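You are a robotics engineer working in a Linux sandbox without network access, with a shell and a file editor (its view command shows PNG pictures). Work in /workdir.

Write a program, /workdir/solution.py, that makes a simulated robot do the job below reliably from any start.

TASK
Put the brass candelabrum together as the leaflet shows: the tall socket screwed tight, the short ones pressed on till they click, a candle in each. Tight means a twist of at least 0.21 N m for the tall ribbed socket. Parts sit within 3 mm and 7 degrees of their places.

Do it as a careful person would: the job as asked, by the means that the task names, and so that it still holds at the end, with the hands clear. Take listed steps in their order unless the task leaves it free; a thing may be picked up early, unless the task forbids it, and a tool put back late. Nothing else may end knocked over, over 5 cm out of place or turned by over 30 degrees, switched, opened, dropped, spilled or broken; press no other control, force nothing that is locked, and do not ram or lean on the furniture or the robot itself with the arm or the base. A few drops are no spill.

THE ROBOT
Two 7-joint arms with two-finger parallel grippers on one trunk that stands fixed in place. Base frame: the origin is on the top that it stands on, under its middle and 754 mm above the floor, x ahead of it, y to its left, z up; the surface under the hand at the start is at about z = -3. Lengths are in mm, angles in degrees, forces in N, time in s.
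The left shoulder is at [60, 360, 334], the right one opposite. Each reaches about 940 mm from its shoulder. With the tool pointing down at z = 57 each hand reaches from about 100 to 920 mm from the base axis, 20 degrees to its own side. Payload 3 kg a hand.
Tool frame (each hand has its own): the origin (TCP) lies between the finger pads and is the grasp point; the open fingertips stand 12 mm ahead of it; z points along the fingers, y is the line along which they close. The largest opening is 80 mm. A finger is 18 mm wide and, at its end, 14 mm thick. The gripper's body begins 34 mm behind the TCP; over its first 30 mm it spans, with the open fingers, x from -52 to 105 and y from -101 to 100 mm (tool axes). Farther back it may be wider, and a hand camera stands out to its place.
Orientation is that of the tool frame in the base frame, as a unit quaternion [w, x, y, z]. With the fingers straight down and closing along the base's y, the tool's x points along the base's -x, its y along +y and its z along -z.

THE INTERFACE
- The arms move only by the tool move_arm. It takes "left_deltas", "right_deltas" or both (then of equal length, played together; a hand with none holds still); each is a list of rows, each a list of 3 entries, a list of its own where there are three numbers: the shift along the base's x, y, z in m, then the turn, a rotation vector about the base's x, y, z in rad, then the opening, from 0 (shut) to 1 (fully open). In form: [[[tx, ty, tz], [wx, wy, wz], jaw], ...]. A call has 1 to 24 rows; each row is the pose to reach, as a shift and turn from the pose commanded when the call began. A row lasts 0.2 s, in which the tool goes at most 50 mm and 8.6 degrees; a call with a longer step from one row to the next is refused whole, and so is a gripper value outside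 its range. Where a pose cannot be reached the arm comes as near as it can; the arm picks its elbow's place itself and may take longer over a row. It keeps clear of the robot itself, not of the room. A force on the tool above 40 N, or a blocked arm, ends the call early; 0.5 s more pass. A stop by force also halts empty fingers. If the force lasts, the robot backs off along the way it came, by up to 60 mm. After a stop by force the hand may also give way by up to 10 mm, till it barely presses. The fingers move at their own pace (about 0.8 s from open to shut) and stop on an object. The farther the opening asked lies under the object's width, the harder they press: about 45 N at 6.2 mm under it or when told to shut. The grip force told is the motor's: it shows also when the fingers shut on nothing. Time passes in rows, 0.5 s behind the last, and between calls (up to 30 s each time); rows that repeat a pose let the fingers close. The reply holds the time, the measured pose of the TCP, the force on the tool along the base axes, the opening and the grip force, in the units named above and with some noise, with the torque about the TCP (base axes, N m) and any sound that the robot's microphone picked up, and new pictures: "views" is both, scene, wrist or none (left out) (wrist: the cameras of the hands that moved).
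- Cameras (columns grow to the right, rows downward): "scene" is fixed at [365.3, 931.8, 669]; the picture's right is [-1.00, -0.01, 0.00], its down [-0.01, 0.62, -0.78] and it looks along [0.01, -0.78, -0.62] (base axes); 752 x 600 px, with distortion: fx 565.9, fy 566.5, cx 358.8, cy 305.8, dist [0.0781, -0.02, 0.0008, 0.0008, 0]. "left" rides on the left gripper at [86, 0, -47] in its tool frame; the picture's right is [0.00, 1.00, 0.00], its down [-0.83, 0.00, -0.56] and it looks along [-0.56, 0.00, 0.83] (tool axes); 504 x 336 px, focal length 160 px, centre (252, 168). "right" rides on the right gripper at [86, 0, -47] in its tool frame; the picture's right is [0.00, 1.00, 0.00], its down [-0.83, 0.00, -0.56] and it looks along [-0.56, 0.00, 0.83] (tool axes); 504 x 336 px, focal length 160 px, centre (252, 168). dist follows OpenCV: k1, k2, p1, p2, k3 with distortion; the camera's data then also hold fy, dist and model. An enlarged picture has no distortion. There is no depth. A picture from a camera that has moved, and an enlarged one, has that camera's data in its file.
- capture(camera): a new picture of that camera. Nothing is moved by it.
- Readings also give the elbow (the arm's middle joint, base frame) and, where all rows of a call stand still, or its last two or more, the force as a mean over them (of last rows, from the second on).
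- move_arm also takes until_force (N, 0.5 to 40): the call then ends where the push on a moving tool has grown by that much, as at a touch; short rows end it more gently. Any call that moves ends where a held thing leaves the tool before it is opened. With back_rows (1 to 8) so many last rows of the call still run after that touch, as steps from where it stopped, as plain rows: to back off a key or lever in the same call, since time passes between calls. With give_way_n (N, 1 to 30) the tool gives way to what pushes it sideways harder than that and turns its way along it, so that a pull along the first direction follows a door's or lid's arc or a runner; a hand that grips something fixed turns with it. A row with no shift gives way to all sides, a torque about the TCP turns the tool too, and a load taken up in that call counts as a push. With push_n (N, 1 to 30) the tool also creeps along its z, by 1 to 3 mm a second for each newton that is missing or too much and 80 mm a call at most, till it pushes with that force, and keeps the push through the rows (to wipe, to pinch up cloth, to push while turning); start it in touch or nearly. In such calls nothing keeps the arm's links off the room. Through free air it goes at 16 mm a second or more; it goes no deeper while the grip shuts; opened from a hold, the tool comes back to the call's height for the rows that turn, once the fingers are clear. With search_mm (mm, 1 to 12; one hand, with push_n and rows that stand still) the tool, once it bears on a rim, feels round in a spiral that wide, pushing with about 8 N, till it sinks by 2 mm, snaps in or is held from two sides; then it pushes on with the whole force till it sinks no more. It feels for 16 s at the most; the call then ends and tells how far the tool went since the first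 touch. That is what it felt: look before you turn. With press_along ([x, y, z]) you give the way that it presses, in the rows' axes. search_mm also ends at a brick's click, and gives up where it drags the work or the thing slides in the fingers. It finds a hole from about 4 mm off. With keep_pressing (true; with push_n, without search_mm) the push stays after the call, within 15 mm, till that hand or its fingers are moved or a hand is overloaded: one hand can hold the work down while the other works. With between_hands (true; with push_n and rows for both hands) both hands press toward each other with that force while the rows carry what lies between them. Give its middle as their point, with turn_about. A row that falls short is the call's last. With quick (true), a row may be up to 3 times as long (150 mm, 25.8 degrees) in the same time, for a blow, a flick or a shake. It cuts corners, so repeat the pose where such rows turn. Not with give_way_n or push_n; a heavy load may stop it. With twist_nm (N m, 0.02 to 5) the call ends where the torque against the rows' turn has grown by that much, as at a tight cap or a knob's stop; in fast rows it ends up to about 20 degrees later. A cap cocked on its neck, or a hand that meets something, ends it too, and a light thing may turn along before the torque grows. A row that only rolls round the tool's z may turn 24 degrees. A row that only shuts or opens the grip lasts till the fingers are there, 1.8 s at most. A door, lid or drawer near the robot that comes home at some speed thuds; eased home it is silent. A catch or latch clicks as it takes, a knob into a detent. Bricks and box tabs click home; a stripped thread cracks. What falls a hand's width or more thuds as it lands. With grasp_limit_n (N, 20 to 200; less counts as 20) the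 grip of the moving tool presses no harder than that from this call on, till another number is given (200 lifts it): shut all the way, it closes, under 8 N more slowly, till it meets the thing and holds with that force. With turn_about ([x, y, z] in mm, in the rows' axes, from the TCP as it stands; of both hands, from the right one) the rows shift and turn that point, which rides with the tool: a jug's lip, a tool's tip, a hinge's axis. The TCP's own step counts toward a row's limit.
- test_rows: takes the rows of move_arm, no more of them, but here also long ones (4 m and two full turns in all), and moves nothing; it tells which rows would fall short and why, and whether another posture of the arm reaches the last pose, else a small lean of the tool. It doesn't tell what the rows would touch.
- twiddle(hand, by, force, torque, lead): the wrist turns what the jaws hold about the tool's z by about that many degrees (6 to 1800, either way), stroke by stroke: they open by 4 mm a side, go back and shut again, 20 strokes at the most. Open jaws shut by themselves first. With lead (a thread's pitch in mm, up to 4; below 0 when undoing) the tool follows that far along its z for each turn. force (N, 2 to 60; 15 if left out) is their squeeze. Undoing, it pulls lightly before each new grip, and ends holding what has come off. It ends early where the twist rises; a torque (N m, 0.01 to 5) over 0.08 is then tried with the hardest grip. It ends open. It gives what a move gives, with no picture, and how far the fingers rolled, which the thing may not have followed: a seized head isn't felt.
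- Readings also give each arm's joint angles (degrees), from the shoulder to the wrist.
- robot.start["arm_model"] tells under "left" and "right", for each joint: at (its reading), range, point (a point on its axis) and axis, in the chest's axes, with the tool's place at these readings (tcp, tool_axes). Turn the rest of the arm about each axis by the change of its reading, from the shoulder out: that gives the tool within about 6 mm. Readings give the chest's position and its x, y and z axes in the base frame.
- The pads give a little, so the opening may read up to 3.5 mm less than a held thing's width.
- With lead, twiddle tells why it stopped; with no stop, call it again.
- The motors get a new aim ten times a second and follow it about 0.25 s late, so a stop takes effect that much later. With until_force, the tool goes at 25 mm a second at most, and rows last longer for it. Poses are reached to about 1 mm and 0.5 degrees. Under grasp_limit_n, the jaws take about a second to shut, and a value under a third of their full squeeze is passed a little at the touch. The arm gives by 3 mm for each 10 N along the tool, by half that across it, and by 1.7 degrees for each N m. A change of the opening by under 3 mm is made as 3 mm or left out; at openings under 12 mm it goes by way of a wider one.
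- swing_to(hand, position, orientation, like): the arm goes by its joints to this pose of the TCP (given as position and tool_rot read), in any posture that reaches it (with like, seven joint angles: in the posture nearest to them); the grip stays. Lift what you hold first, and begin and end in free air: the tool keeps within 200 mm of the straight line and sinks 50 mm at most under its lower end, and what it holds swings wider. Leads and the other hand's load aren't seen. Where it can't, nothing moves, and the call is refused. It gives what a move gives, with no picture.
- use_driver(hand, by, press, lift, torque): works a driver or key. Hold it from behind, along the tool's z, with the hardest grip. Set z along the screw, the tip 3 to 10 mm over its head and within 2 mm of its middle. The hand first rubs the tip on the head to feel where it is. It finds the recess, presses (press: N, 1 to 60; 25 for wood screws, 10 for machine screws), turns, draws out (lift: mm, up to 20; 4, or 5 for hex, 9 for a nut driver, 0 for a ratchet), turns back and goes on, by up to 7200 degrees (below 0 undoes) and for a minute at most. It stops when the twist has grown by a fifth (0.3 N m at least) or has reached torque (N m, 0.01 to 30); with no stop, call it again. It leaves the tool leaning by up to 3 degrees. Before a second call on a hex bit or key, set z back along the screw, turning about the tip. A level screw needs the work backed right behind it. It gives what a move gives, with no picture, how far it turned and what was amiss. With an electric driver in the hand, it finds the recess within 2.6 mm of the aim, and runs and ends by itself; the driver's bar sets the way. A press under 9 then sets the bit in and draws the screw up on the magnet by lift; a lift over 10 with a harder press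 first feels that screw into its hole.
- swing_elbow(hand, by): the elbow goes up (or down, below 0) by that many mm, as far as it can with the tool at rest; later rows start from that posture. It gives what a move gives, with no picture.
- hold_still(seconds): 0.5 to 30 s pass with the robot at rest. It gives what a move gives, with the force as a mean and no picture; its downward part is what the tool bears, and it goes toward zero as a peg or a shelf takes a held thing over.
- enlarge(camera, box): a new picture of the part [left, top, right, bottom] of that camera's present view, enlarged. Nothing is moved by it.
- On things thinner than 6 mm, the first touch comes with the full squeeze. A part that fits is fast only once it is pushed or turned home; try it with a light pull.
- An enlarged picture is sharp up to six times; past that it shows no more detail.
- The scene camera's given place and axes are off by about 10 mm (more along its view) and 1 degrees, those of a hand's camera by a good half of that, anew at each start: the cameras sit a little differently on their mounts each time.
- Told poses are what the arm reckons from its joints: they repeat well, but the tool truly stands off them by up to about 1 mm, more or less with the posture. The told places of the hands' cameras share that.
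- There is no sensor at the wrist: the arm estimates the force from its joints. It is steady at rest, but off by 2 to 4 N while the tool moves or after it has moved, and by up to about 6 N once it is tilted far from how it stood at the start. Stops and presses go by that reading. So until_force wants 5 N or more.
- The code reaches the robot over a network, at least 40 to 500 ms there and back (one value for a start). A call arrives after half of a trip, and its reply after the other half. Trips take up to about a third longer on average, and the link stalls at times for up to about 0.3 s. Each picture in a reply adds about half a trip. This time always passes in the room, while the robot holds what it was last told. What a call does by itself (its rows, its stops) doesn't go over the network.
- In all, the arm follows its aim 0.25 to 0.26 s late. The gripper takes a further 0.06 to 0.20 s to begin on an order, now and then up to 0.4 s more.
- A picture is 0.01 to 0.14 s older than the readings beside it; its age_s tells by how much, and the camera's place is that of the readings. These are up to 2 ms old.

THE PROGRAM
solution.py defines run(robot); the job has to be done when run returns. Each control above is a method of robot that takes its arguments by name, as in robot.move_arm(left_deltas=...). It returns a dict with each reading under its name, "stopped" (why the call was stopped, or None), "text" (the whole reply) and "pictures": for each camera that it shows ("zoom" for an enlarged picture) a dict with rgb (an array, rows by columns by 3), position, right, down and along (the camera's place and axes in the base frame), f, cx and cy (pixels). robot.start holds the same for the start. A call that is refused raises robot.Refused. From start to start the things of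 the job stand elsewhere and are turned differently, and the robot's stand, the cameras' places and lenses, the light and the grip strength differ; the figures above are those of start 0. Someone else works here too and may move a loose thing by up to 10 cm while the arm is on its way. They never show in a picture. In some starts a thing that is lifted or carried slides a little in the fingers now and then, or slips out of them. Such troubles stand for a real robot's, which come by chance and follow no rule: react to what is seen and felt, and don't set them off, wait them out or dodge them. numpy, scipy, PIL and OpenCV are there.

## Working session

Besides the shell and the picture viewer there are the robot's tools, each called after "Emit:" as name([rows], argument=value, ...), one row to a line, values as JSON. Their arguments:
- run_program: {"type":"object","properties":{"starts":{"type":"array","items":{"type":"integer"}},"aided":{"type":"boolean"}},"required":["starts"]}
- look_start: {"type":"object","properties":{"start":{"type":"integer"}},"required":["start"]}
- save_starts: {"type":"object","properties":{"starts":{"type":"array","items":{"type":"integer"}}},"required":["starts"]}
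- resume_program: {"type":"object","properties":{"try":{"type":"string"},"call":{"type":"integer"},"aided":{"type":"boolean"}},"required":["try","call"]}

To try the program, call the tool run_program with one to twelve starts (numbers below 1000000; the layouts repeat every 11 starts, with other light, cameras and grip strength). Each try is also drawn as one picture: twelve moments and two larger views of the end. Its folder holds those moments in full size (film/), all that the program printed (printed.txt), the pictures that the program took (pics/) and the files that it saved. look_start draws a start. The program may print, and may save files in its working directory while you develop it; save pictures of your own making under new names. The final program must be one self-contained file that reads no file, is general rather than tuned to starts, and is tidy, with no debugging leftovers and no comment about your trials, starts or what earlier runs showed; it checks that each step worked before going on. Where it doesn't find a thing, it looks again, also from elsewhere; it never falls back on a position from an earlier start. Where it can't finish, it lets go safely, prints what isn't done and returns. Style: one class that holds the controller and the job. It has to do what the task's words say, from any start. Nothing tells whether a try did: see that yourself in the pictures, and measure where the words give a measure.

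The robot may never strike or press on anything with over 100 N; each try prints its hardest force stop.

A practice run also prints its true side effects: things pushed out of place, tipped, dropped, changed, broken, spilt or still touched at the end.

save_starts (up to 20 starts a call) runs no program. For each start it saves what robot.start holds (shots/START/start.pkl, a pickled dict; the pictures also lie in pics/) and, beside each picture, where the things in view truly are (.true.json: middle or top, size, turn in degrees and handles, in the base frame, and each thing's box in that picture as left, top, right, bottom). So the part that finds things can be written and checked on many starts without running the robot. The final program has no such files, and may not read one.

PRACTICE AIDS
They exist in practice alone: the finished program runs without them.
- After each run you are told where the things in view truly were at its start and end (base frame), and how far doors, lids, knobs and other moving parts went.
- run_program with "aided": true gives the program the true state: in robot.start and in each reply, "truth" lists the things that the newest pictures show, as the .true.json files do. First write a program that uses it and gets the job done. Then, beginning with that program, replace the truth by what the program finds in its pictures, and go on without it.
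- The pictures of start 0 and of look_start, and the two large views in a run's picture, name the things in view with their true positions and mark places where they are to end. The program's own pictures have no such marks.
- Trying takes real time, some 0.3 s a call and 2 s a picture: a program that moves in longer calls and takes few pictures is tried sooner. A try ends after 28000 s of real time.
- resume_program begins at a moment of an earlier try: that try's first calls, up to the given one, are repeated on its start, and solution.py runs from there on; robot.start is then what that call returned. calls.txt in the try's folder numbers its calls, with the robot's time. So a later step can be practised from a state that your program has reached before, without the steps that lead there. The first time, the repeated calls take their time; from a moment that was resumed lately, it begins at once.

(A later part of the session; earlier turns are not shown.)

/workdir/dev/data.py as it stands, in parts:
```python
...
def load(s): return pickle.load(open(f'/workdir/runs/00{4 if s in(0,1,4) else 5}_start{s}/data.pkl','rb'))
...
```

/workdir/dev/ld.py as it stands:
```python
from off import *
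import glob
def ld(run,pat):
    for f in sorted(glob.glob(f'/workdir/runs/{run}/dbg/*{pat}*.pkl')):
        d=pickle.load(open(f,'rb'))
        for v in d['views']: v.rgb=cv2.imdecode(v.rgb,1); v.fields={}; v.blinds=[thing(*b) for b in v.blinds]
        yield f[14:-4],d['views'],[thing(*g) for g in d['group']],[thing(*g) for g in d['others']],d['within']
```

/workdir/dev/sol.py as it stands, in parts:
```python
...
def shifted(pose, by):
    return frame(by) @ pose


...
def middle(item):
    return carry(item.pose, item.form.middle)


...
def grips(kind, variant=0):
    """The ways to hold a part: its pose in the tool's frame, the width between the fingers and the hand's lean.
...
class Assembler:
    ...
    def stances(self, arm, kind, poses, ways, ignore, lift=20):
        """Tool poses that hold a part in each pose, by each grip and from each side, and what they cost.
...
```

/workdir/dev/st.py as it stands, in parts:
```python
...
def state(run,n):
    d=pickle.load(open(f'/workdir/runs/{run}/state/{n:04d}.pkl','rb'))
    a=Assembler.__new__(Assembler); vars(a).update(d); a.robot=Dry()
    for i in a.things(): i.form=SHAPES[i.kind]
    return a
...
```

```bash
cd /workdir && cat src/g_seeing.py src/i_search.py; cat dev/st.py dev/lg.py
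```

```text
    # ------------------------------------------------------------------------------ seeing

    @staticmethod
    def fingers(arm):
        return [thing("finger", arm.pose @ np.diag((1, side, 1, 1)) @ frame(arm.opening / 2 * Y)) for side in (-1, 1)]

    def view(self, arm, picture):
        told = frame(picture["position"], np.transpose([picture[key] for key in ("right", "down", "along")]))
        return Record(rgb=cv2.GaussianBlur(picture["rgb"], (0, 0), 0.8), f=picture["f"], cx=picture["cx"],
                      cy=picture["cy"], arm=arm, tool=arm.pose, told=told, pose=told @ arm.mount, fields={},
                      blinds=self.fingers(arm))

    def look(self, arm, point, span):
        """An enlarged view that shows span mm round a point, from top to bottom."""
        x, y, z = carry(inverse(arm.pose @ CAMERA @ arm.mount), point)
        half = np.clip(round(FOCUS * span / 4 / max(z, 20)), 14, 84) * np.array((3, 2))
        centre = np.clip(np.round(PICTURE / 2 + FOCUS * np.array((x, y)) / max(z, 20)), half, PICTURE - half)
        reply = self.robot.enlarge(camera=arm.name, box=np.r_[centre - half, centre + half].astype(int).tolist())
        return self.view(arm, reply["pictures"]["zoom"])

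    def glances(self, arm, point, span):
        """Views of a point from a step to either side, past the fingers and what they hold."""
        home, balls, views = arm.pose, self.bulk(arm), []
        least = min(4, self.clearance(arm, [home], balls)[0] - 0.5)
        blinds = self.fingers(arm) + ([thing(arm.held.kind, home @ arm.grip)] if arm.held else [])
        marks, eye = point + lattice((8, 8, 8), 8), (home @ CAMERA)[:3, 3]
        for side in (1, -1):
            steps = [home[:3, :3] @ (ahead, side * aside, 0) + up * Z
                     for ahead, aside, up in product((0, 30, -30), (32, 50, 20), (0, 25))]
            cost = [hidden(marks - step, eye, blinds).mean() + rank / 30 for rank, step in enumerate(steps)]
            for best in np.argsort(cost):
                poses = line(home, shifted(home, steps[best]), 11)
                if self.clearance(arm, poses, balls).min() > least and self.can_follow(arm, poses):
                    self.play(arm, line(arm.pose, home, 11) * bool(views) + poses)
                    views.append(self.look(arm, point, span))
                    break
        self.glide(arm, home)
        return views if len(views) == 2 else views + [self.look(arm, point, span)]

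    def panorama(self, arm):
        """A sharp view of all that the camera shows above the fingers, joined from six enlarged ones."""
        tiles = [[self.robot.enlarge(camera=arm.name, box=(np.tile(PICTURE // 3, 2) * (i, j, i + 1, j + 1)).tolist())
                  ["pictures"]["zoom"] for i in range(3)] for j in range(2)]
        whole = np.vstack([np.hstack([tile["rgb"] for tile in row]) for row in tiles])
        return self.view(arm, dict(tiles[0][0], rgb=whole))

    def overlook(self, arm, stations):
        """Panoramas from high over the table; stations are given for the left side."""
        poses = (pointing((x, y * arm.side, z), yaw * arm.side, tilt) for x, y, z, yaw, tilt in stations)
        return [self.panorama(arm) for pose in poses if self.travel(arm, pose)]

    def screens(self, *but):
        """The things that can hide a part."""
        return [item for item in self.things(*but) if item.kind not in FLAT + ("clutter", "arm guard")]

    def showing(self, views, point, *but):
        """Those of the views in which nothing hides a point."""
        return [view for view in views if project(view, point)[2]
                and not hidden(point[None], view.pose[:3, 3], self.screens(*but) + view.blinds)[0]]

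    def ground(self, places):
        """The height of the table or tray under each place."""
        gaps = np.array([np.abs(carry(inverse(tray.pose), places))[..., :2].max(-1) for tray in self.trays])
        heights = np.array([tray.pose[2, 3] for tray in self.trays])
        return heights[gaps.argmin(0)] + SHAPES["tray"].height * (gaps.min(0) < SHAPES["tray"].radius)

    def missing(self, kinds=PARTS):
        known = [item.kind for item in self.loose + self.built + [arm.held for arm in self.arms if arm.held]]
        return [kind for kind in kinds if known.count(kind) < PARTS[kind].count]

    def refit(self, item, views, *but):
        """Corrects the pose of a loose part by the views, and gives the share of its edges that they bear out."""
        others = self.screens(item, *but)
        score = fit([item], views, others, (4, 2, 1), (3, 3, 1.5), (5, 5, 8))
        place = np.r_[middle(item)[:2], self.ground(middle(item))]
        for tilt in PARTS[item.kind].rests:
            flat = resting(item.kind, place, tilt, heading(item.pose[:3, 2]) + 90)
            if angle_between(flat[:3, 2], item.pose[:3, 2]) < 5 and abs(flat[2, 3] - item.pose[2, 3]) < 3:
                item.pose = flat @ turn(Z, heading(item.pose[:3, 0] @ flat[:3, :3]))
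                return fit([item], views, others, (1.5, 1), (2, 2, 0.5), (0.1, 0.1, 3))
        return score

    def identify(self, place, views, kinds, propped=False):
        """The missing part of one of these kinds that best fits what the views show near a place, with its score.

        A propped part may lie at any tilt, on an edge or on another thing.
        """
        views = sorted(self.showing(views, place + 10 * Z), key=lambda view: apart(view.pose, frame(place)))[:4]
        if len(views) < 2:
            return Record(score=0.35)
        heights = set(np.round(self.ground(place + lattice((20, 20, 0), 20))))
        found = []
        for kind in self.missing(kinds):
            grain, reach = (2.5, 20) if propped or kind == "arm" else (1.8, 9 + 0.6 * SHAPES[kind].half.max())
            offsets = lattice((reach, reach, 14 * propped), grain + 0.2) + 11 * propped * Z
            astride = kind in ("ball", "pan") and len(heights) > 1
            for tilt in (*PARTS[kind].rests, *(range(10, 180, 16) if propped else [24] * astride)):
                yaws = range(0, 180, 3) if kind == "arm" else range(0, 360, 15 if tilt % 180 else 360)
                guesses = [thing(kind, resting(kind, np.r_[place[:2], z], tilt, yaw)) for z in heights for yaw in yaws]
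                found += best_matches(guesses, views[:3], (), offsets, grain)[:2]
        enough = max(0.3, max(item.score for item in found) - 0.2)
        for item in found:
            item.score = (item.score + 3 * self.refit(item, views)) / 4 if item.score > enough else item.score / 2
            item.score += 0.1 * (item.kind == "arm")  # its thin tubes show only faint edges
            item.score -= 0.1 * (item.kind == "pan" and abs(item.pose[2, 2]) < 0.5)  # edgewise, it fits any line
            item.score *= room(middle(item), self.screens()) > 3
        best = max(found, key=lambda item: item.score)
        log("identify", place, best.kind, "%.2f" % best.score, middle(best), best.pose[:3, 2], propped)  #D
        return best

    def search(self, views, centre, reach):
        """Notes the missing parts that lie within reach of a place; doubtful spots are looked at from close by."""
        grid = centre + lattice(reach, 3).reshape(2 * (reach[0] // 3) + 1, -1, 3)
        grid[..., 2] = self.ground(grid) + 8
        spots = [Record(place=place, kinds=kinds, promise=tint)
                 for kinds in (["candle"], [kind for kind in PARTS if kind != "candle"]) if self.missing(kinds)
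                 for tint, place in blobs(views, grid, self.screens(), "candle" in kinds)]

        def is_open(spot):
            return self.missing(spot.kinds) and room(spot.place, self.screens()) > 8

        for spot in filter(is_open, spots):
            distrust = 0.12 * sum(np.linalg.norm((spot.place - place)[:2]) < 20 for place in self.searched)
            item = self.identify(spot.place, views, spot.kinds)
            spot.promise += item.score - distrust
            if item.score > 0.6 + distrust:
                self.loose.append(item)
        doubts = sorted((spot for spot in spots if spot.promise > 0.45), key=lambda spot: -spot.promise)
        for spot in islice(filter(is_open, doubts), 5 + 3 * len(self.missing())):
            self.searched.append(spot.place)
            sights = self.close_ups(spot.place, 200 if self.missing(["arm", "candle"]) else 110)
            near = next(sights, [])
            log("doubt", spot.place, "%.2f" % spot.promise)  #D
            item = self.identify(spot.place, near, spot.kinds)
            if item.score < 0.62:
                item = self.identify(spot.place, near, spot.kinds, propped=True)
            show("doubt", near, [item] * hasattr(item, "pose"), self.screens())  #D
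            if item.score > 0.62 or item.score > 0.47 and self.refit(item, next(sights, [])) > 0.47:
                log("accepted")  #D
                self.loose.append(item)

    def viewpoints(self, place, floor=150):
        """Takes a hand to one view of a place after another, each from another side, and yields its arm there."""
        arm = min(self.arms, key=lambda arm: (not arm.held, abs(arm.model.point[0, 1] - place[1]) + 200 * arm.resting))
        tools = [pointing((0, 0, 0), yaw, tilt) for yaw in range(0, 360, 30) for tilt in (-15, 5, 30, 55)]
        aims = [CAMERA @ turn(X, angle) @ frame(far * Z) for angle in (0, 20) for far in (170, 220, 300, 400)]
        tools = np.array([shifted(tool, place - (tool @ aim)[:3, 3]) for tool in tools for aim in aims])
        sights = (tools @ CAMERA)[:, :3, 3] - place
        ring = place + lattice((30, 30, 0), 30) + 10 * Z
        cost = self.ease(arm, tools, self.bulk(arm) + (0, 0, 0, 20)) + np.linalg.norm(sights, axis=1) / 100
        cost += [8 * hidden(ring, place + sight, self.screens()).mean() + 2 * unit(sight)[2] for sight in sights]
        cost[tools[:, 2, 3] < floor] = np.inf
        while np.isfinite(cost.min()):
            best = cost.argmin()
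            if self.travel(arm, tools[best]):
                self.tried.append(arm.pose)
                yield arm
                cost += np.maximum(45 - angle_between(sights, sights[best]), 0) / 6
            cost[best] = np.inf

    def look_around(self, place, floor=150):
        """Panoramas of a place from three sides."""
        return [self.panorama(arm) for arm in islice(self.viewpoints(place, floor), 3)]

    def close_ups(self, place, span):
        """Yields pairs of enlarged views of a place, from up to three sides."""
        for arm in islice(self.viewpoints(place), 3):
            yield self.glances(arm, place, span)

    def review(self, centre, reach=(170, 170, 0), views=None):
        """Forgets the loose parts near a place that are no longer there, and searches there for what is missing."""
        views = views or self.look_around(np.r_[centre[:2], self.ground(centre)])
        for item in list(self.loose):
            point = middle(item)
            good = self.showing(views, point, item)
            if len(good) > 1 and (np.abs(point - centre) < reach)[:2].all() and self.refit(item, good) < 0.42:
                log("gone", item.kind, point)  #D
                self.loose.remove(item)
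        self.search(views, centre, reach)
        show("review", views[:2], self.loose, self.screens())  #D

from ld import *
import re
class Dry:
    class Refused(Exception): pass
    def test_rows(s,**k): return {'text':''}
def state(run,n):
    d=pickle.load(open(f'/workdir/runs/{run}/state/{n:04d}.pkl','rb'))
    a=Assembler.__new__(Assembler); vars(a).update(d); a.robot=Dry()
    for i in a.things(): i.form=SHAPES[i.kind]
    return a
def moves(run):
    out={}
    for l in open(f'/workdir/runs/{run}/log.txt'):
        m=re.match(r'\[(\d+) .*?\]   \. \S+ (\w) \d+ (\{.*?\} )? ?(\[[^\]]*\]) F .* o (\S+) \S+ \[([^\]]*)\]',l)
        if m: out[int(m[1])]=(m[2],np.array(eval(m[4])),float(m[5]),np.array(m[6].split(),float))
    return out
def posed(a,mv):
    arm=a.arms[mv[0]=='r']; p=kinematics(arm.model,mv[3][None])[2][0]; p[:3,3]=mv[1]; return arm,p
def put(a,mv):
    arm,p=posed(a,mv); arm.pose=p; arm.joints=mv[3]; arm.opening=arm.jaw=mv[2]; return arm
import sys,re
r,a,b=sys.argv[1],int(sys.argv[2]),int(sys.argv[3]); mv=len(sys.argv)>4
for l in open(f'/workdir/runs/{r}/log.txt'):
    m=re.match(r'\[(\d+) t\d+ c\d+\] (.*)',l)
    if m and a<=int(m[1])<=b and (mv or not m[2].startswith('  .')):
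        t=m[2].replace('  . move_ar ','.').replace('stopped in ','').replace("'stopped': ",'').replace(" hand out of reach, approached as far as the arm can",' SHORT').replace("'",'').replace(', ',' ')
        if mv and sys.argv[4]!='t': t=re.sub(r' T \[.*?\]','',t)
        print(m[1],re.sub(' +',' ',t)[:260])
```

```bash
cd /workdir && python3 dev/lg.py 027_start28 930 1120 | grep -v identify | cut -c1-220 | head -80; ls runs/027_start28 runs/027_start28/state
```

```text
934 down [ 0.35 0.04 -0.71 0.05 0.07 -0.15]
936 plan short socket right 16.0 [ 223.4 -150.67 20.31] z [-0.5 -0.5 -0.71] x [-0.5 -0.5 0.71] lean 45 to [398.69 285.86 2.3 ] [0. 0. 1.]
943 TROUBLE the short socket is not where it was
943 ===== trouble
977 doubt [ 211.5 -161.2 10.99] 0.68
977 accepted
977 ===== short socket
986 check pan 0.79 [-0.37 1.23 -0.12 0.05 -0.11 -0. ]
986 plan short socket right 19.0 [ 219.37 -141.84 19.5 ] z [-0.12 -0.49 -0.87] x [ 0.2 0.84 -0.5 ] lean 60 to [398.69 285.86 2.3 ] [0. 0. 1.]
991 refit [ 0.82 1.59 0.53 0.09 -0.02 -0.31]
995 bring 5.5 [398.92 283.37 33.85] [-0.23 0.84 -0.49] [-0.13 0.48 0.87]
1002 grip [1.02 0.92 0.89] [-0.17 0.22 0.18 0.13 -0.3 0.24]
1004 down [-0.5 -0.07 0.43 0.24 -0.15 -0.15]
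1006 plan short socket right 2.4 [398.69 285.86 35.3 ] z [-0. 0. -1.] x [-0. -1. -0.] lean 0 to [317.77 72.27 111.4 ] [ 0. -0. 1.]
1011 refit [-1.53 0.11 -0.25 0.01 0.03 -0. ]
1015 bring 1.3 [318.13 72.24 143.85] [ 0. -0. -1.] [-0.94 -0.33 -0. ]
1027 grip [0.9 0.86 0.57] [ 0. 0.48 -0.19 0.18 0.11 -0. ]
1027 aim 0.76 [-0.89 2.54 -0.34]
1027 aim 0.88 [-0.54 2.19 -0.61]
1029 off [ 0.24 -0.15 14.55 0.08 -0.13 -0.22]
1030 end [ 0.04 0.05 6.45 -0.03 -0.15 0.23]
1044 check short socket 0.90 [-0.19 2.4 -0.31 0.03 0.04 0. ]
1044 ===== short socket
1053 check pan 0.81 [ 0.75 2.05 -0.79 0.03 -0.19 -0. ]
1053 TROUBLE no short socket can be grasped
1053 ===== trouble
1083 foot 0.34 [-0.13 -0.7 -0.4 ]
1108 ===== short socket
1117 check pan 0.77 [-0.57 0.59 -0.46 -0.06 0.23 -0. ]
1117 TROUBLE no short socket can be grasped
1117 ===== trouble
runs/027_start28:
calls.txt
dbg
film
film.png
log.txt
pics
printed.txt
solution.py
state

runs/027_start28/state:
0103.pkl
0162.pkl
0197.pkl
0232.pkl
0268.pkl
0306.pkl
0407.pkl
0443.pkl
0484.pkl
0520.pkl
0572.pkl
0679.pkl
0814.pkl
0905.pkl
0943.pkl
0977.pkl
1044.pkl
1053.pkl
1108.pkl
1117.pkl
1168.pkl
1177.pkl
1227.pkl
1236.pkl
1286.pkl
1295.pkl
1320.pkl
1329.pkl
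1380.pkl
1390.pkl
1419.pkl
1428.pkl
```

```bash
cd /workdir/dev && cat > q1.py <<'E'
from st import *
import glob
for run,n in (('027_start28',1053),('027_start23',1175),('027_start25',1276),('027_start40',1127)):
    a=state(run,n)
    print('==',run,'foot',a.foot.pose[:3,3],'tried',len(a.tried))
    for i in a.loose: print('  ',i.kind,middle(i),i.pose[:3,2])
    print('  built',[(i.kind,i.pose[:3,3].round().tolist()) for i in a.built if i.kind in('short socket',) or i.kind=='pan'])
    items=[i for i in a.loose if i.kind=='short socket']
    pans=[i for i in a.built if i.kind=='pan'][1:]
    nsock=sum(i.kind=='short socket' for i in a.built)
    for k,pan in enumerate(pans):
        tgt=[shifted(pan.pose,3*Z)]
        if k<nsock: continue
        for arm in a.arms:
            ways=[w for w in grips('short socket') if not w.skew]
            c=a.stances(arm,'short socket',tgt,ways,(),50)[1].min((0,2))
            print('  seat',k,arm.name,[(w.lean,round(x,1)) for w,x in zip(ways,c) if np.isfinite(x)])
    for it in items:
        for arm in a.arms:
            ways=grips('short socket')
            c=a.stances(arm,'short socket',[it.pose],ways,[it])[1].min((0,2))
            print('  pick',arm.name,[(w.lean,round(x,1)) for w,x in zip(ways,c) if np.isfinite(x)][:10])
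E
python3 q1.py 2>&1 | sed 's/np.float64//g' | cut -c1-260
```

```text
== 027_start28 foot [227.94 116.19  -7.6 ] tried 28
   candle [397.49 -76.85  53.57] [-0.  0.  1.]
   candle [ 397.62 -128.43   53.44] [ 0. -0.  1.]
   candle [ 398.61 -179.2    53.2 ] [-0.  0.  1.]
   candle [ 399.22 -230.73   53.09] [0. 0. 1.]
   candle [ 399.54 -282.63   52.53] [-0.  0.  1.]
   short socket [ 399.79 -246.      8.27] [-0.98 -0.01  0.19]
   short socket [ 399.28 -101.24   11.57] [-0.99 -0.03 -0.15]
  built [('pan', [228.0, 116.0, 154.0]), ('pan', [138.0, 160.0, 108.0]), ('pan', [318.0, 72.0, 108.0]), ('pan', [184.0, 26.0, 124.0]), ('pan', [272.0, 206.0, 124.0]), ('short socket', [138.0, 160.0, 111.0]), ('short socket', [318.0, 72.0, 111.0])]
  seat 2 left [(0, (3.1)), (15, (2.8)), (25, (3.3)), (35, (4.2)), (45, (5.3)), (52, (5.8)), (60, (6.5)), (15, (3.5)), (25, (4.3)), (35, (4.7)), (45, (5.0)), (52, (5.5)), (60, (6.3)), (0, (4.2)), (15, (3.9)), (25, (4.3)), (35, (5.3)), (45, (6.3)), (52, (6.8)), 
  seat 2 right [(0, (2.0)), (15, (2.1)), (25, (2.6)), (35, (4.0)), (45, (5.7)), (52, (6.2)), (60, (7.0)), (15, (3.0)), (25, (3.5)), (35, (5.5)), (45, (5.9)), (52, (6.2)), (60, (7.0)), (0, (3.0)), (15, (3.2)), (25, (3.6)), (35, (5.1)), (45, (6.7)), (52, (7.2)),
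  seat 3 left [(15, (7.3)), (25, (4.2)), (35, (4.6)), (45, (5.4)), (52, (5.8)), (60, (6.5)), (15, (7.9)), (25, (4.7)), (35, (4.6)), (45, (5.1)), (52, (5.7)), (60, (6.5)), (15, (8.6)), (25, (5.3)), (35, (5.7)), (45, (6.4)), (52, (6.8)), (60, (7.6)), (15, (9.3))
  seat 3 right [(0, (0.9)), (15, (1.5)), (25, (2.2)), (35, (3.1)), (45, (4.3)), (52, (5.5)), (60, (6.3)), (15, (1.6)), (25, (2.3)), (35, (3.7)), (45, (4.6)), (52, (5.4)), (60, (6.3)), (0, (2.0)), (15, (2.6)), (25, (3.3)), (35, (4.2)), (45, (5.5)), (52, (6.5)),
  pick left []
  pick right []
  pick left []
  pick right []
== 027_start23 foot [216.91 102.65  -8.6 ] tried 41
   candle [371.03 -74.29  51.75] [ 0. -0.  1.]
   candle [ 363.79 -125.67   51.52] [ 0. -0.  1.]
   candle [ 356.73 -177.12   51.4 ] [ 0. -0.  1.]
   candle [ 342.53 -280.56   52.09] [ 0. -0.  1.]
   candle [419.69 284.72  51.7 ] [-0. -0.  1.]
   short socket [  79.81 -230.51    6.67] [-0.95  0.32  0.  ]
  built [('pan', [217.0, 103.0, 153.0]), ('pan', [135.0, 160.0, 107.0]), ('pan', [299.0, 46.0, 107.0]), ('pan', [157.0, 22.0, 123.0]), ('pan', [276.0, 183.0, 123.0]), ('short socket', [135.0, 160.0, 110.0]), ('short socket', [299.0, 46.0, 110.0]), ('short sock
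  seat 3 left [(15, (5.2)), (25, (4.2)), (35, (4.5)), (45, (5.0)), (52, (5.5)), (60, (6.2)), (15, (5.4)), (25, (4.2)), (35, (4.4)), (45, (5.0)), (52, (5.6)), (60, (6.5)), (15, (6.3)), (25, (5.3)), (35, (5.6)), (45, (6.1)), (52, (6.6)), (60, (7.3)), (15, (6.5))
  seat 3 right [(0, (1.4)), (15, (2.0)), (25, (2.7)), (35, (3.8)), (45, (4.6)), (52, (5.2)), (60, (6.0)), (15, (2.0)), (25, (2.6)), (35, (3.3)), (45, (4.2)), (52, (5.0)), (60, (5.9)), (0, (2.5)), (15, (3.1)), (25, (3.7)), (35, (4.9)), (45, (5.7)), (52, (6.3)),
  pick left []
  pick right []
== 027_start25 foot [296.53 113.27  -9.71] tried 48
   candle [416.65 327.78  49.22] [-0. -0.  1.]
   candle [ 429.13 -194.82   51.93] [ 0. -0.  1.]
   candle [  21.06 -232.8     0.99] [ 0.62 -0.79  0.  ]
   candle [167.93 300.79  -0.25] [-0. -1. -0.]
   candle [169.91 408.74   0.45] [0. 1. 0.]
   short socket [ 151.64 -379.96    5.32] [ 0.27  0.96 -0.  ]
  built [('pan', [297.0, 113.0, 152.0]), ('pan', [203.0, 77.0, 106.0]), ('pan', [390.0, 149.0, 106.0]), ('pan', [332.0, 20.0, 122.0]), ('pan', [261.0, 207.0, 122.0]), ('short socket', [203.0, 77.0, 109.0]), ('short socket', [390.0, 149.0, 109.0]), ('short sock
  seat 3 left [(15, (8.6)), (25, (4.2)), (35, (6.7)), (45, (6.0)), (52, (6.3)), (60, (6.9)), (15, (9.3)), (25, (4.8)), (35, (7.1)), (45, (6.0)), (52, (6.2)), (60, (6.8)), (15, (10.4)), (25, (5.3)), (35, (7.9)), (45, (7.2)), (52, (7.4)), (60, (8.0)), (15, (11.1
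  seat 3 right [(0, (1.1)), (15, (1.7)), (25, (2.8)), (35, (3.7)), (45, (5.0)), (52, (6.7)), (60, (6.8)), (15, (1.6)), (25, (2.3)), (35, (3.1)), (45, (4.1)), (52, (5.0)), (60, (5.9)), (0, (2.2)), (15, (2.8)), (25, (3.9)), (35, (4.8)), (45, (6.1)), (52, (7.7)),
  pick left []
  pick right []
== 027_start40 foot [249.92 137.83  -5.03] tried 29
   candle [371.23 -59.21  55.62] [-0. -0.  1.]
   candle [ 370.32 -110.87   54.74] [-0. -0.  1.]
   candle [ 370.24 -163.68   55.79] [-0. -0.  1.]
   candle [ 369.7  -215.52   55.86] [-0. -0.  1.]
   candle [ 368.91 -267.03   54.97] [-0. -0.  1.]
   short socket [ 375.96 -278.61    6.14] [0.01 1.   0.02]
  built [('pan', [250.0, 138.0, 157.0]), ('pan', [159.0, 97.0, 111.0]), ('pan', [341.0, 179.0, 111.0]), ('pan', [293.0, 47.0, 127.0]), ('pan', [207.0, 228.0, 127.0]), ('short socket', [159.0, 97.0, 114.0]), ('short socket', [341.0, 179.0, 114.0]), ('short sock
  seat 3 left [(45, (10.8)), (52, (7.9)), (60, (7.6)), (45, (11.3)), (52, (8.3)), (60, (8.0)), (45, (12.1)), (52, (9.0)), (60, (8.7)), (45, (12.6)), (52, (9.5)), (60, (9.1))]
  seat 3 right [(0, (2.3)), (25, (6.0)), (35, (4.6)), (45, (4.5)), (52, (5.4)), (60, (6.4)), (15, (1.9)), (25, (2.5)), (35, (4.7)), (45, (4.5)), (52, (5.2)), (60, (6.1)), (0, (3.4)), (25, (7.1)), (45, (5.6)), (52, (6.5)), (60, (7.5)), (15, (3.0)), (25, (3.6)),
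  pick left []
  pick right []
```

```bash
cd /workdir && cat src/d_arms.py; grep -n "def hand_balls" -B25 -A25 src/b_shapes.py
```

```text
# -------------------------------------------------------------------------------------- arms
# For keeping clear of things, a hand and an arm are balls (x, y, z, radius), their margin included.

FINGER_BALLS = np.array([(x, y, z, 4) for x in (-5.5, 0, 5.5) for y, z in
                         ((4, 8), (10.5, 8), (4, 3), (10.5, 3), (4, -2), (11, -3), (14.5, -9), (18.5, -15), (22, -21))]
                        + [(x, 19, -29, 9) for x in (-3, 3)])
BODY_BALLS = np.array([(0, y, -49, 19) for y in np.linspace(-88, 88, 17)]
                      + [(x, y, -40, 8) for x in (-10, 10) for y in (-7, 0, 7)]
                      + [(0, y, z, 27) for y in np.linspace(-80, 80, 7) for z in (-64, -84)]
                      + [(-38, y, z, 20) for y in (-8, 8) for z in (-62, -82)]
                      + [(x, y, z, 15) for x, z in ((86, -57), (95, -70)) for y in (-9, 9)]
                      + [(72, 0, -84, 16), (50, 0, -96, 16)]
                      + [(x, y, -126, 24) for x in (-14, 14) for y in (-70, 70)]
                      + [(0, 0, z, 56) for z in (-135, -170, -205, -245)])


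def hand_balls(opening):
    finger = FINGER_BALLS + (0, opening / 2, 0, 0)
    return np.vstack([finger, finger * (1, -1, 1, 1), BODY_BALLS])


def load_balls(kind, grip):
    """Balls round a held part, in the tool's frame."""
    form = SHAPES[kind]
    radius = form.half.min()
    centres = lattice(form.half - radius, max(form.half.max() - radius, 1) / np.ceil(form.half.max() / radius))
    if kind == "pan":
        centres = centres[np.linalg.norm(centres, axis=1) < form.radius - 3]
    return np.c_[carry(grip, centres + form.middle), np.full(len(centres), 1.3 * radius)]


def placed(balls, tools):
    return balls[:, :3] @ np.swapaxes(tools[:, :3, :3], 1, 2) + tools[:, None, :3, 3]


def kinematics(model, joints):
    """Points on the joints' axes, the axes and the tool's pose, for each row of joint angles."""
    links, points, axes = np.tile(model.chest, (len(joints), 1, 1)), [], []
    for point, axis, angles in zip(model.point, model.axis, np.radians(joints - model.at).T):
        points.append(links[:, :3, :3] @ point + links[:, :3, 3])
        axes.append(links[:, :3, :3] @ axis)
        links[:, :3, :3] = links[:, :3, :3] @ Rotation.from_rotvec(np.outer(angles, axis)).as_matrix()
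        links[:, :3, 3] = points[-1] - links[:, :3, :3] @ point
    return np.stack(points, 1), np.stack(axes, 1), links @ frame(model.tcp, model.tool_axes.T)


def link_balls(model, joints):
    """Centres of balls of 65 mm radius along the upper arm, and along the elbow and forearm."""
    points, axes, _ = (np.swapaxes(part, 0, 1) for part in kinematics(model, joints))
    forearm = axes[4] * np.sign((model.point[3] - model.point[4]) @ model.axis[4])
    inward = -axes[5] * np.sign(model.axis[5, 1] * model.point[0, 1])
    upper = [points[1] + s * axes[1] for s in (-65, 65)]
    upper += [points[1] + s * (points[2] - points[1]) for s in (0.25, 0.5, 0.75)]
    lower = [points[3] + s * axes[3] for s in (-45, 45)] + [points[4] + s * forearm for s in (0, 160, 250, 330)]
    lower += [points[4] + s * forearm + bulge * inward for s, bulge in ((0, 70), (80, 70), (160, 55))]
    return np.stack(upper, 1), np.stack(lower, 1)


def follow(model, joints, goals, rounds):
    """Joint angles that reach the goals by the least motion, as the robot finds them, and what is missed."""
    for _ in range(rounds):
        points, axes, tools = kinematics(model, joints)
        jacobian = np.concatenate([np.cross(axes, tools[:, None, :3, 3] - points) / 1000, axes], 2)
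        miss = twist_between(tools, goals) / (1000, 1000, 1000, 1, 1, 1)
        normal = np.swapaxes(jacobian, 1, 2) @ jacobian + 1e-5 * np.eye(6)
        step = np.degrees(jacobian @ np.linalg.solve(normal, miss[..., None]))[..., 0]
        joints = joints + step / np.maximum(1, np.abs(step).max(1, keepdims=True) / 15)
    return joints, np.linalg.norm(miss, axis=1)


def postures(model, goals):
    """Joint angles with the elbow up for each goal, and how many degrees they stay from the joints' ends."""
    away = goals[:, :3, 3] - 200 * goals[:, :3, 2] - carry(model.chest, model.point[0])
    joints = np.tile([0.0, 15, 0, 135, 0, 30, 0], (len(goals), 1))
    joints[:, 0] = heading(away.T) * model.axis[0, 2]
    relative = np.swapaxes(kinematics(model, joints)[2], 1, 2) @ goals
    roll = heading([relative[:, 0, 0] + relative[:, 1, 1], relative[:, 1, 0] - relative[:, 0, 1]])
    joints[:, 6] = roll * (model.axis[6] @ model.tool_axes[2])
    joints, miss = follow(model, joints, goals, 14)
    joints[:, 6] = (joints[:, 6] - model.range[6].mean() + 180) % 360 + model.range[6].mean() - 180
    return joints, np.where(miss < 0.003, leeway(model, joints), -1.0)


def leeway(model, joints):
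    return np.minimum(joints - model.range[:, 0], model.range[:, 1] - joints).min(-1)
```

```bash
cd /workdir && for s in 28 40 23 25; do echo == $s; grep -n "short socket" runs/027_start$s/log.txt | grep -E "identify|gone|survey|TROUBLE" | cut -c1-170 | head -24; done
```

```text
== 28
21:[62 t49 c13] identify [  95.   -219.      0.99] short socket 0.53 [ 100.11 -213.22    8.5 ] [ 0.44 -0.9   0.  ] False
22:[62 t49 c15] identify [ 344.   -276.     10.99] short socket 0.63 [ 342.95 -274.37   18.34] [ 0.92 -0.39 -0.  ] False
34:[62 t49 c44] identify [ 326.   -150.     10.99] short socket 0.60 [ 330.12 -141.89   18.25] [ 0.54  0.84 -0.  ] False
35:[62 t49 c44] identify [ 266.   -171.     10.99] short socket 0.64 [ 265.64 -162.86   18.23] [-0.15  0.99 -0.  ] False
37:[62 t49 c45] identify [ 68.   501.     0.57] short socket 0.28 [ 82.56 485.34   7.67] [-0.85 -0.53  0.  ] False
38:[62 t49 c47] identify [ 419.   -126.     10.99] short socket 0.47 [ 398.46 -146.19   17.58] [ 1.   -0.02 -0.  ] False
40:[62 t49 c49] identify [419.   -99.    10.99] short socket 0.32 [ 399.52 -103.43    7.32] [-1.    0.01  0.01] False
41:[62 t49 c49] identify [ 44.   510.     0.57] short socket 0.13 [ 42. 514.   8.] [ 0.97 -0.26  0.  ] False
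42:[62 t49 c50] identify [ 419.   -228.     10.99] short socket 0.64 [ 399.79 -246.      8.27] [-0.98 -0.01  0.19] False
580:[679 t1093 c142] TROUBLE the short socket does not sit in its place
593:[731 t1125 c145] identify [-20.3  -72.6    0.99] short socket 0.13 [ -6.3 -78.6   8. ] [-0.26  0.97  0.  ] False
594:[731 t1125 c145] identify [207.7  -72.6   10.99] short socket 0.08 [199.7 -64.6  18. ] [0.26 0.97 0.  ] False
595:[731 t1125 c145] identify [252.7  -72.6   10.99] short socket 0.08 [262.7 -52.6  18. ] [-1.  0.  0.] False
596:[731 t1125 c145] identify [309.7  263.4   10.57] short socket 0.11 [289.7 265.4   8. ] [-1.  0.  0.] False
597:[731 t1125 c145] identify [294.7  -72.6   10.99] short socket 0.11 [292.7 -52.6  18. ] [ 1. -0.  0.] False
598:[731 t1125 c145] identify [264.7   11.4    0.99] short socket 0.09 [248.7   1.4   8. ] [-0.26  0.97  0.  ] False
599:[731 t1125 c146] identify [252.7  263.4   10.57] short socket 0.12 [250.7 265.4   8. ] [ 1. -0.  0.] False
600:[731 t1125 c146] identify [198.7  263.4   10.57] short socket 0.45 [176.96 258.26  17.49] [-1.  0. -0.] False
601:[731 t1125 c146] identify [150.7  224.4    0.57] short socket 0.08 [144.7 210.4   8. ] [-0.97  0.26  0.  ] False
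602:[731 t1125 c146] identify [141.7  -72.6    0.99] short socket 0.11 [147.7 -76.6   8. ] [0. 1. 0.] False
603:[731 t1125 c146] identify [ 21.7  236.4    0.57] short socket 0.12 [  3.7 238.4   8. ] [-1.  0.  0.] False
604:[731 t1125 c146] identify [ 3.7  92.4   0.99] short socket 0.12 [-10.3  88.4   8. ] [-0.5  -0.87  0.  ] False
605:[731 t1125 c146] identify [-17.3   80.4    0.57] short socket 0.14 [-11.3  90.4   8. ] [-0.5  -0.87  0.  ] False
612:[741 t1138 c147] identify [198.7  263.4   10.57] short socket 0.39 [178.81 272.01   7.63] [ 0.   -1.   -0.07] False
== 40
25:[62 t53 c31] identify [ 167.   -237.     13.31] short socket 0.68 [ 169.66 -238.38   20.12] [ 0.98 -0.19 -0.  ] False
26:[62 t53 c33] identify [ 314.   -234.     13.31] short socket 0.65 [ 311.37 -231.41   20.19] [ 0.27 -0.96 -0.  ] False
27:[62 t53 c35] identify [203.   -69.    13.31] short socket 0.63 [206.1  -69.32  20.36] [ 0.93  0.36 -0.  ] False
29:[62 t53 c39] identify [ 275.   -153.     13.31] short socket 0.75 [ 274.8  -152.31   25.15] [-0.  0.  1.] False
703:[866 t1422 c174] TROUBLE the short socket does not sit in its place
717:[920 t1460 c176] identify [347.8   66.1    3.31] short socket 0.11 [329.8  70.1  10. ] [-0.26 -0.97  0.  ] False
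723:[929 t1470 c176] identify [389.8  -59.9   13.31] short socket 0.46 [392.57 -48.92  11.31] [0.   1.   0.03] False
724:[929 t1470 c182] identify [389.8  -59.9   13.31] short socket 0.47 [392.58 -48.91  11.3 ] [0.   1.   0.03] True
733:[942 t1496 c183] identify [ 389.8  -110.9    13.31] short socket 0.10 [369.8 -90.9  20. ] [0. 1. 0.] False
734:[942 t1496 c187] identify [ 389.8  -110.9    13.31] short socket 0.37 [399.86 -91.77  36.91] [ 0.95 -0.02 -0.31] True
748:[999 t1550 c190] identify [467.   477.     3.36] short socket 0.45 [473.55 471.63  10.78] [-0.97  0.2  -0.1 ] False
749:[999 t1550 c190] identify [ 392.   -108.     13.31] short socket 0.13 [372. -96.  10.] [-1.  0.  0.] False
750:[999 t1550 c190] identify [ 524.   -225.      3.31] short socket 0.09 [ 510. -217.   10.] [0.26 0.97 0.  ] False
751:[999 t1550 c190] identify [ 389.   -150.     13.31] short socket 0.33 [ 387.97 -140.45   20.21] [ 1.   -0.03 -0.  ] False
752:[999 t1550 c190] identify [422.   327.     3.36] short socket 0.39 [443.6  328.06   7.86] [-0.96  0.22 -0.14] False
753:[999 t1550 c191] identify [ 512.   -309.      3.31] short socket 0.09 [ 510. -309.   10.] [-0.71  0.71  0.  ] False
754:[999 t1550 c191] identify [425.   444.     3.36] short socket 0.39 [441.68 441.8   19.96] [-1.    0.02 -0.07] False
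755:[999 t1550 c191] identify [548.   300.     3.36] short socket 0.09 [532. 320.  10.] [ 0.97 -0.26  0.  ] False
756:[999 t1550 c191] identify [ 506.   -336.      3.31] short socket 0.08 [ 498. -342.   15.] [ 0. -0. -1.] False
757:[999 t1550 c191] identify [ 392.   -273.     13.31] short socket 0.46 [ 389.11 -278.92   10.55] [-0.01 -1.   -0.03] False
758:[999 t1550 c191] identify [ 110.   -231.      3.31] short socket 0.12 [ 122. -241.   10.] [ 0. -1.  0.] False
759:[999 t1550 c192] identify [  38.   -180.      3.31] short socket 0.08 [  46. -178.   10.] [0. 1. 0.] False
760:[999 t1550 c192] identify [ 146.   -252.     13.31] short socket 0.12 [ 126. -244.   20.] [ 0. -1.  0.] False
761:[999 t1550 c192] identify [-28.   666.     3.36] short socket 0.28 [-31.99 673.65  10.25] [-0.85 -0.53 -0.  ] False
== 23
19:[61 t56 c10] identify [  77.   -222.     -0.22] short socket 0.61 [  84.08 -217.2     7.22] [-0.95  0.31  0.  ] False
20:[61 t56 c16] identify [ 101.   -156.     -0.22] short socket 0.66 [ 107.57 -153.77   11.58] [-0.76  0.62 -0.19] False
21:[61 t56 c19] identify [ 305.   -264.      9.78] short socket 0.68 [ 301.28 -262.74   16.53] [ 0.96 -0.29  0.  ] False
27:[61 t56 c40] identify [ 251.   -246.      9.78] short socket 0.79 [ 251.73 -243.92   21.86] [-0. -0.  1.] False
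735:[922 t1522 c212] TROUBLE the short socket is not where it was
744:[951 t1550 c213] gone short socket [  84.08 -217.2     7.22]
745:[951 t1550 c213] identify [  67.9  -196.     -0.22] short socket 0.56 [  75.52 -190.02    6.8 ] [-0.76  0.65 -0.  ] False
746:[951 t1550 c214] identify [  73.9  -241.     -0.22] short socket 0.55 [  79.82 -230.95    6.8 ] [-0.95  0.31 -0.  ] False
747:[951 t1550 c214] identify [163.9  -25.     9.78] short socket 0.13 [159.9 -31.    7. ] [-1.  0.  0.] False
755:[962 t1566 c214] identify [  67.9  -196.     -0.22] short socket 0.74 [  75.21 -189.7     6.91] [-0.76  0.65  0.  ] False
762:[971 t1574 c215] identify [  73.9  -241.     -0.22] short socket 0.73 [  79.81 -230.51    6.67] [-0.95  0.32  0.  ] False
942:[1175 t1909 c261] TROUBLE no short socket can be grasped
954:[1209 t1948 c272] TROUBLE no short socket can be grasped
971:[1268 t1999 c285] TROUBLE no short socket can be grasped
991:[1330 t2062 c298] TROUBLE no short socket can be grasped
1004:[1365 t2101 c310] TROUBLE no short socket can be grasped
1022:[1425 t2159 c322] TROUBLE no short socket can be grasped
1034:[1459 t2195 c334] TROUBLE no short socket can be grasped
1051:[1518 t2247 c347] TROUBLE no short socket can be grasped
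== 25
19:[61 t55 c11] identify [ 128.   -225.     -0.63] short socket 0.51 [ 135.91 -222.64    6.56] [-0.94  0.35  0.  ] False
23:[61 t55 c25] identify [ 284.   -132.      9.37] short socket 0.64 [ 284.97 -135.37   16.13] [ 0.39 -0.92  0.  ] False
26:[61 t55 c39] identify [ 245.   -249.      9.37] short socket 0.59 [ 243.35 -245.67   16.73] [-0.18  0.98  0.  ] False
27:[61 t55 c42] identify [ 326.   -198.      9.37] short socket 0.64 [ 329.68 -198.47   16.67] [ 0.68  0.73 -0.  ] False
32:[61 t55 c58] identify [359.   288.     7.65] short socket 0.26 [357.84 294.22  19.25] [-0. -0. -1.] False
33:[61 t55 c63] identify [ 428.   -204.      9.37] short socket 0.61 [ 407.22 -197.35    7.55] [-1.   -0.    0.01] False
61:[70 t95 c122] identify [ 128.   -225.     -0.63] short socket 0.63 [ 135.32 -221.58    5.54] [-0.93  0.36  0.  ] False
693:[816 t1408 c256] TROUBLE the short socket is not where it was
700:[842 t1426 c256] identify [504.4  460.1   -2.35] short socket 0.12 [514.4 454.1   5. ] [-0.97  0.26  0.  ] False
701:[842 t1426 c256] identify [411.4  484.1    7.65] short socket 0.57 [421.66 485.44  15.01] [1. 0. 0.] False
702:[842 t1426 c257] identify [441.4  478.1    7.65] short socket 0.57 [421.66 485.44  15.01] [1. 0. 0.] False
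703:[842 t1426 c257] identify [459.4  325.1   -2.35] short socket 0.12 [477.4 345.1   5. ] [ 0. -1.  0.] False
704:[842 t1426 c257] identify [468.4  406.1   -2.35] short socket 0.14 [474.4 422.1   5. ] [ 0. -1.  0.] False
705:[842 t1426 c257] identify [588.4  394.1   -2.35] short socket 0.07 [572.4 378.1   5. ] [ 0. -1.  0.] False
711:[851 t1436 c258] identify [441.4  478.1    7.65] short socket 0.73 [419.78 486.11  15.53] [ 1.   -0.01 -0.  ] False
824:[975 t1664 c306] TROUBLE the short socket slipped out of the hand
849:[1005 t1693 c311] identify [ 449.8  -177.3    -0.63] short socket 0.14 [ 443.8 -197.3    6. ] [0.26 0.97 0.  ] False
850:[1005 t1693 c311] identify [ 362.8  -105.3     9.37] short socket 0.13 [ 370.8 -105.3   16. ] [0.97 0.26 0.  ] False
851:[1005 t1693 c311] identify [ 254.8  -156.3     9.37] short socket 0.10 [ 274.8 -148.3   21. ] [0. 0. 1.] False
852:[1005 t1693 c311] identify [ 293.8  -162.3     9.37] short socket 0.13 [ 281.8 -156.3   21. ] [0. 0. 1.] False
853:[1005 t1693 c311] identify [ 293.8  -132.3     9.37] short socket 0.10 [ 277.8 -152.3   21. ] [0. 0. 1.] False
854:[1005 t1693 c311] identify [353.8   -6.3   -0.63] short socket 0.07 [369.8 -26.3   6. ] [ 0. -1.  0.] False
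855:[1005 t1693 c311] identify [ 446.8  -102.3    -0.63] short socket 0.10 [ 446.8 -110.3   16. ] [-0.97 -0.26  0.  ] False
1009:[1153 t1868 c368] identify [506.   459.    -2.35] short socket 0.13 [508. 461.   5.] [ 0. -1.  0.] False
```

```bash
cd /workdir && cat src/h_survey.py; ls shots | head -40; python3 - <<'E'
import json,glob
for s in (6,7,1,3):
    for f in glob.glob(f'/workdir/shots/{s}/pics/*scene*.true.json'):
        d=json.load(open(f))
        d=d if isinstance(d,list) else d.get('things',d)
        print(s,[(t['name'],t.get('centre')) for t in d if 'socket' in t['name']])
E
```

```text
    def find_furniture(self, wide, near):
        """Finds the cameras' true mounts, the trays, the foot, the rack and the leaflet."""
        for view in near:
            view.marks, view.blinds = [thing("finger edges", finger.pose) for finger in view.blinds], []
            offsets = lattice((24, 24, 24), 2)
            best = offsets[match(view.marks, [view], (), offsets, 1.5).argmax()]
            view.arm.mount = inverse(view.told) @ shifted(view.told, -best)
            log("coarse mount", view.arm.mount[:3, 3])  #D
        for view in wide + near:
            view.pose = view.told @ view.arm.mount

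        def best(kind, places, yaws, reach, grain):
            guesses = [thing(kind, place @ turn(Z, yaw)) for place in places for yaw in yaws]
            return best_matches(guesses, wide, (), lattice(reach, grain), grain)[0]

        trays = [best("tray", [frame((310, y, -4))], range(-45, 45, 4), (150, 200, 0), 8) for y in (350, -200)]
        self.foot = best("foot", [frame((300, 70, -4))], [0], (200, 250, 0), 5)
        align(wide, near, trays + [self.foot], (14, 9, 5))
        log("coarse", [(t.score, t.pose[:3, 3], heading(t.pose[:3, 0])) for t in trays + [self.foot]])  #D
        align(wide, near, trays + [self.foot], (3, 2))
        level = self.foot.pose[2, 3]
        sides = [tray.pose @ turn(Z, yaw) @ frame((0, 100, 11)) for tray in trays for yaw in (0, 90, 180, 270)]
        rack = best("full rack", sides, (-3, 0, 3), (40, 40, 0), 3)
        leaflet = best("leaflet", [frame((520, 0, level))], range(-45, 46, 3), (150, 200, 0), 8)
        for item in (rack, leaflet):
            fit([item], wide, (), (10, 5, 2), (8, 8, 1), (0, 0, 3))
        for tray, side in zip(trays, (1, -1)):
            tray.pose[2, 3] += 0.8  # its rounded edges show lower than its top
            self.fixtures.append(thing("clutter", tray.pose @ frame(side * (SHAPES["tray"].radius + 510) * Y)))
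        self.trays, self.built = trays, [self.foot]
        self.fixtures += trays + [thing("table", frame(level * Z)), thing("rack", rack.pose),
                                  thing("leaflet room", leaflet.pose)]
        candles = [thing("candle", rack.pose @ frame(x * X)) for x in RACK_HOLES]
        self.loose = [candle for candle in candles if fit([candle], wide, candles + self.screens()) > 0.45]
        show("furniture", wide[1::3], trays + [self.foot, rack, leaflet])  #D

    def survey(self):
        """Looks over the table with both hands and finds everything on it."""
        unknown = [thing("clutter", frame((600, y, 0))) for y in (-600, 0, 600)]
        self.fixtures += unknown
        wide, near = [], []
        for arm in self.arms:
            arm.jaw = 40.0
            self.glide(arm, shifted(arm.pose, (400 - arm.pose[2, 3]) * Z), 40)
        for arm in self.arms[::-1]:
            wide += self.overlook(arm, STATIONS)
            near.append(self.look(arm, arm.pose[:3, 3], 100))
        self.rest(self.arms[0])
        self.find_furniture(wide, near)
        self.fixtures = [item for item in self.fixtures if item not in unknown]
        self.persist(self.search, wide, *WORK_AREA)

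0
1
10
11
12
13
14
15
16
17
18
19
2
3
4
5
6
7
8
9
6 [('tall ribbed socket', [268.0, -110.0, 22.0]), ('short socket', [330.0, -142.0, 20.0])]
7 [('tall ribbed socket', [317.0, -82.0, 20.0]), ('short socket', [275.0, -153.0, 24.0]), ('short socket', [312.0, -231.0, 19.0])]
1 [('tall ribbed socket', [424.0, -234.0, 11.0])]
3 [('tall ribbed socket', [345.0, -65.0, 19.0])]
```

```bash
cd /workdir && python3 dev/lg.py 027_start25 851 976 | grep -v identify | cut -c1-200; python3 dev/lg.py 027_start25 968 976 m; echo; python3 dev/lg.py 027_start25 1130 1280 | grep -v identify | cut -c1-200; grep -i socket runs/027_start25/printed.txt | head
```

```text
851 doubt [441.4 478.1 7.65] 0.71
851 accepted
851 ===== short socket
860 check pan 0.80 [-2.38 0.88 -0.13 0.19 0.27 0. ]
860 plan short socket left 15.8 [431.63 486.01 17.88] z [-0.62 0.01 -0.79] x [ 0.79 -0.01 -0.62] lean 52 to [ 287.58 -138.05 1.34] [0. 0. 1.]
865 refit [ 0.92 0.97 0.26 -0. -0.03 -0.27]
869 bring 3.7 [ 284.36 -137.53 32.93] [ 0.79 0. -0.62] [0.62 0. 0.79]
875 grip [0.99 0.92 0.95] [-0.3 -0.14 -0.14 -0.1 -0.49 -0.13]
877 down [ 0.21 -0.21 -1.46 -0.01 -0. 0.1 ]
879 plan short socket left 2.8 [ 287.58 -138.05 34.34] z [-0. -0. -1.] x [-0.87 0.5 -0. ] lean 0 to [331.69 19.66 125.29] [-0. 0. 1.]
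885 refit [ 0.81 -1.11 -1.74 -0.07 0.06 0.02]
889 bring 1.5 [332.08 19.86 158.29] [-0.01 0. -1. ] [-0.91 0.41 0.01]
901 grip [0.9 0.85 0.85] [ 0.92 -0.41 -0.24 0.37 -0.08 0. ]
901 aim 0.71 [-0.78 0.05 -0.29]
901 aim 0.83 [-0.44 0.43 -0.52]
903 off [ 0.34 0.14 13.88 -0.07 0.16 -0.15]
904 end [ 0.14 -0.06 6.38 0.08 -0.22 0.32]
918 check short socket 0.81 [-0.26 0.14 0.05 -1.25 2.36 -0. ]
918 ===== short socket
927 check pan 0.79 [ 0.26 0.84 0.25 0.03 -0.28 -0. ]
927 plan candle left 5.8 [ 408.32 -185.55 83.69] z [-0. 0. -1.] x [-0.1 0.99 0. ] lean 0 to [ 203.84 -116.04 1.47] [0. 0. 1.]
932 refit [-0.92 0.77 -0.37 0.11 0. -0. ]
936 bring 0.8 [ 205.14 -120.32 83.3 ] [-0. 0. -1.] [-0.12 0.99 0. ]
941 grip [0.92 0.87 0.88] [-1.91 -0.73 0.53 0.32 -1.37 0.01]
943 down [ 0.68 -0.47 -0.75 0.51 -0.02 -0.07]
945 plan candle left 7.0 [ 408.01 -230.74 83.93] z [ 0.02 0.09 -1. ] x [0.27 0.96 0.09] lean 0 to [419.05 325.09 -0.71] [0. 0. 1.]
950 refit [-1.25 0.19 -1.53 0.08 -0.01 -0. ]
954 bring 2.2 [416.74 326.66 81.22] [-0.07 0.06 -1. ] [-0.71 0.7 0.09]
959 grip [0.8 0.75 0.63] [-0.21 -0. -0.57 0.05 -0.93 0.01]
961 down [ 0.29 -0.24 1.8 0.05 0.38 0.17]
963 plan short socket left 46.8 [ 407.27 -197.36 14.55] z [-0.01 0. -1. ] x [-0.5 0.87 0. ] lean 180 to [ 308.58 -118.31 16.3 ] [ 0. -1. 0.]
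968 refit [ 0.28 -1.96 2.22 -0.19 -2.91 -6.53]
972 bring 2.2 [ 307.18 -137.64 22.61] [ 0. -0.01 -1. ] [-0.87 -0.49 0. ]
974 TROUBLE row 12 (left hand): the force on the tool passed its limit at 49 N (the readings are from after the stop); the commanded pose is now the measured one
974 ===== trouble
975 TROUBLE the short socket slipped out of the hand
975 ===== trouble
968 refit [ 0.28 -1.96 2.22 -0.19 -2.91 -6.53]
969 .l 2 [405.5 -200.2 48.9] F [-0.7 0.6 -3.1] o 59.8 0.0 [ 45 43 14 102 -19 36 5] 
970 .l 9 {until_force: 8} [407.7 -198.7 16.2] F [0.0 0.4 -3.7] o 59.8 0.2 [ 46 47 12 100 -20 33 5] 
971 .l 3 [408.4 -198.0 16.1] F [-1.3 1.9 -2.7] o 49.3 25.2 [ 45 47 13 100 -20 34 4] 
972 .l 7 [408.8 -198.9 67.2] F [-1.5 -0.1 -9.5] o 42.2 23.9 [ 45 41 14 102 -19 38 4] 
972 bring 2.2 [ 307.18 -137.64 22.61] [ 0. -0.01 -1. ] [-0.87 -0.49 0. ]
974 .l 13 [359.8 -174.3 85.2] F [-2.0 1.3 -6.5] o 51.1 19.7 [ 59 32 2 113 -6 36 70] {row 12 (left hand): the force on the tool passed its limit at 49 N (the readings are from after the stop)}
974 TROUBLE row 12 (left hand): the force on the tool passed its limit at 49 N (the readings are from after the stop); the commanded pose is now the measured one
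974 ===== trouble
975 .l 3 [361.1 -173.8 104.1] F [-0.6 1.4 -3.3] o 0.0 20.4 [ 59 30 2 113 -6 38 70] 
975 TROUBLE the short socket slipped out of the hand
975 ===== trouble
976 .l 3 [360.6 -175.1 124.6] F [-0.8 0.9 -2.0] o 0.0 19.6 [ 59 28 3 113 -5 40 70] 

1163 doubt [ 428. -243. 9.37] 0.72
1174 doubt [140. 270. -2.35] 0.68
1174 accepted
1183 doubt [143. 303. -2.35] 0.66
1195 doubt [ 104. -273. -0.63] 0.64
1206 doubt [200. 300. 7.65] 0.62
1215 doubt [203. 378. 7.65] 0.60
1215 accepted
1227 doubt [ -28. -465. -0.63] 0.49
1240 doubt [506. 459. -2.35] 0.46
1240 ===== short socket
1249 check pan 0.82 [-1.11 0.34 -0.02 -0.29 0.18 -0. ]
1276 TROUBLE no short socket can be grasped
1276 ===== trouble
Not finished: no short socket can be grasped. Not in place: 1 x short socket, 5 x candle.
```

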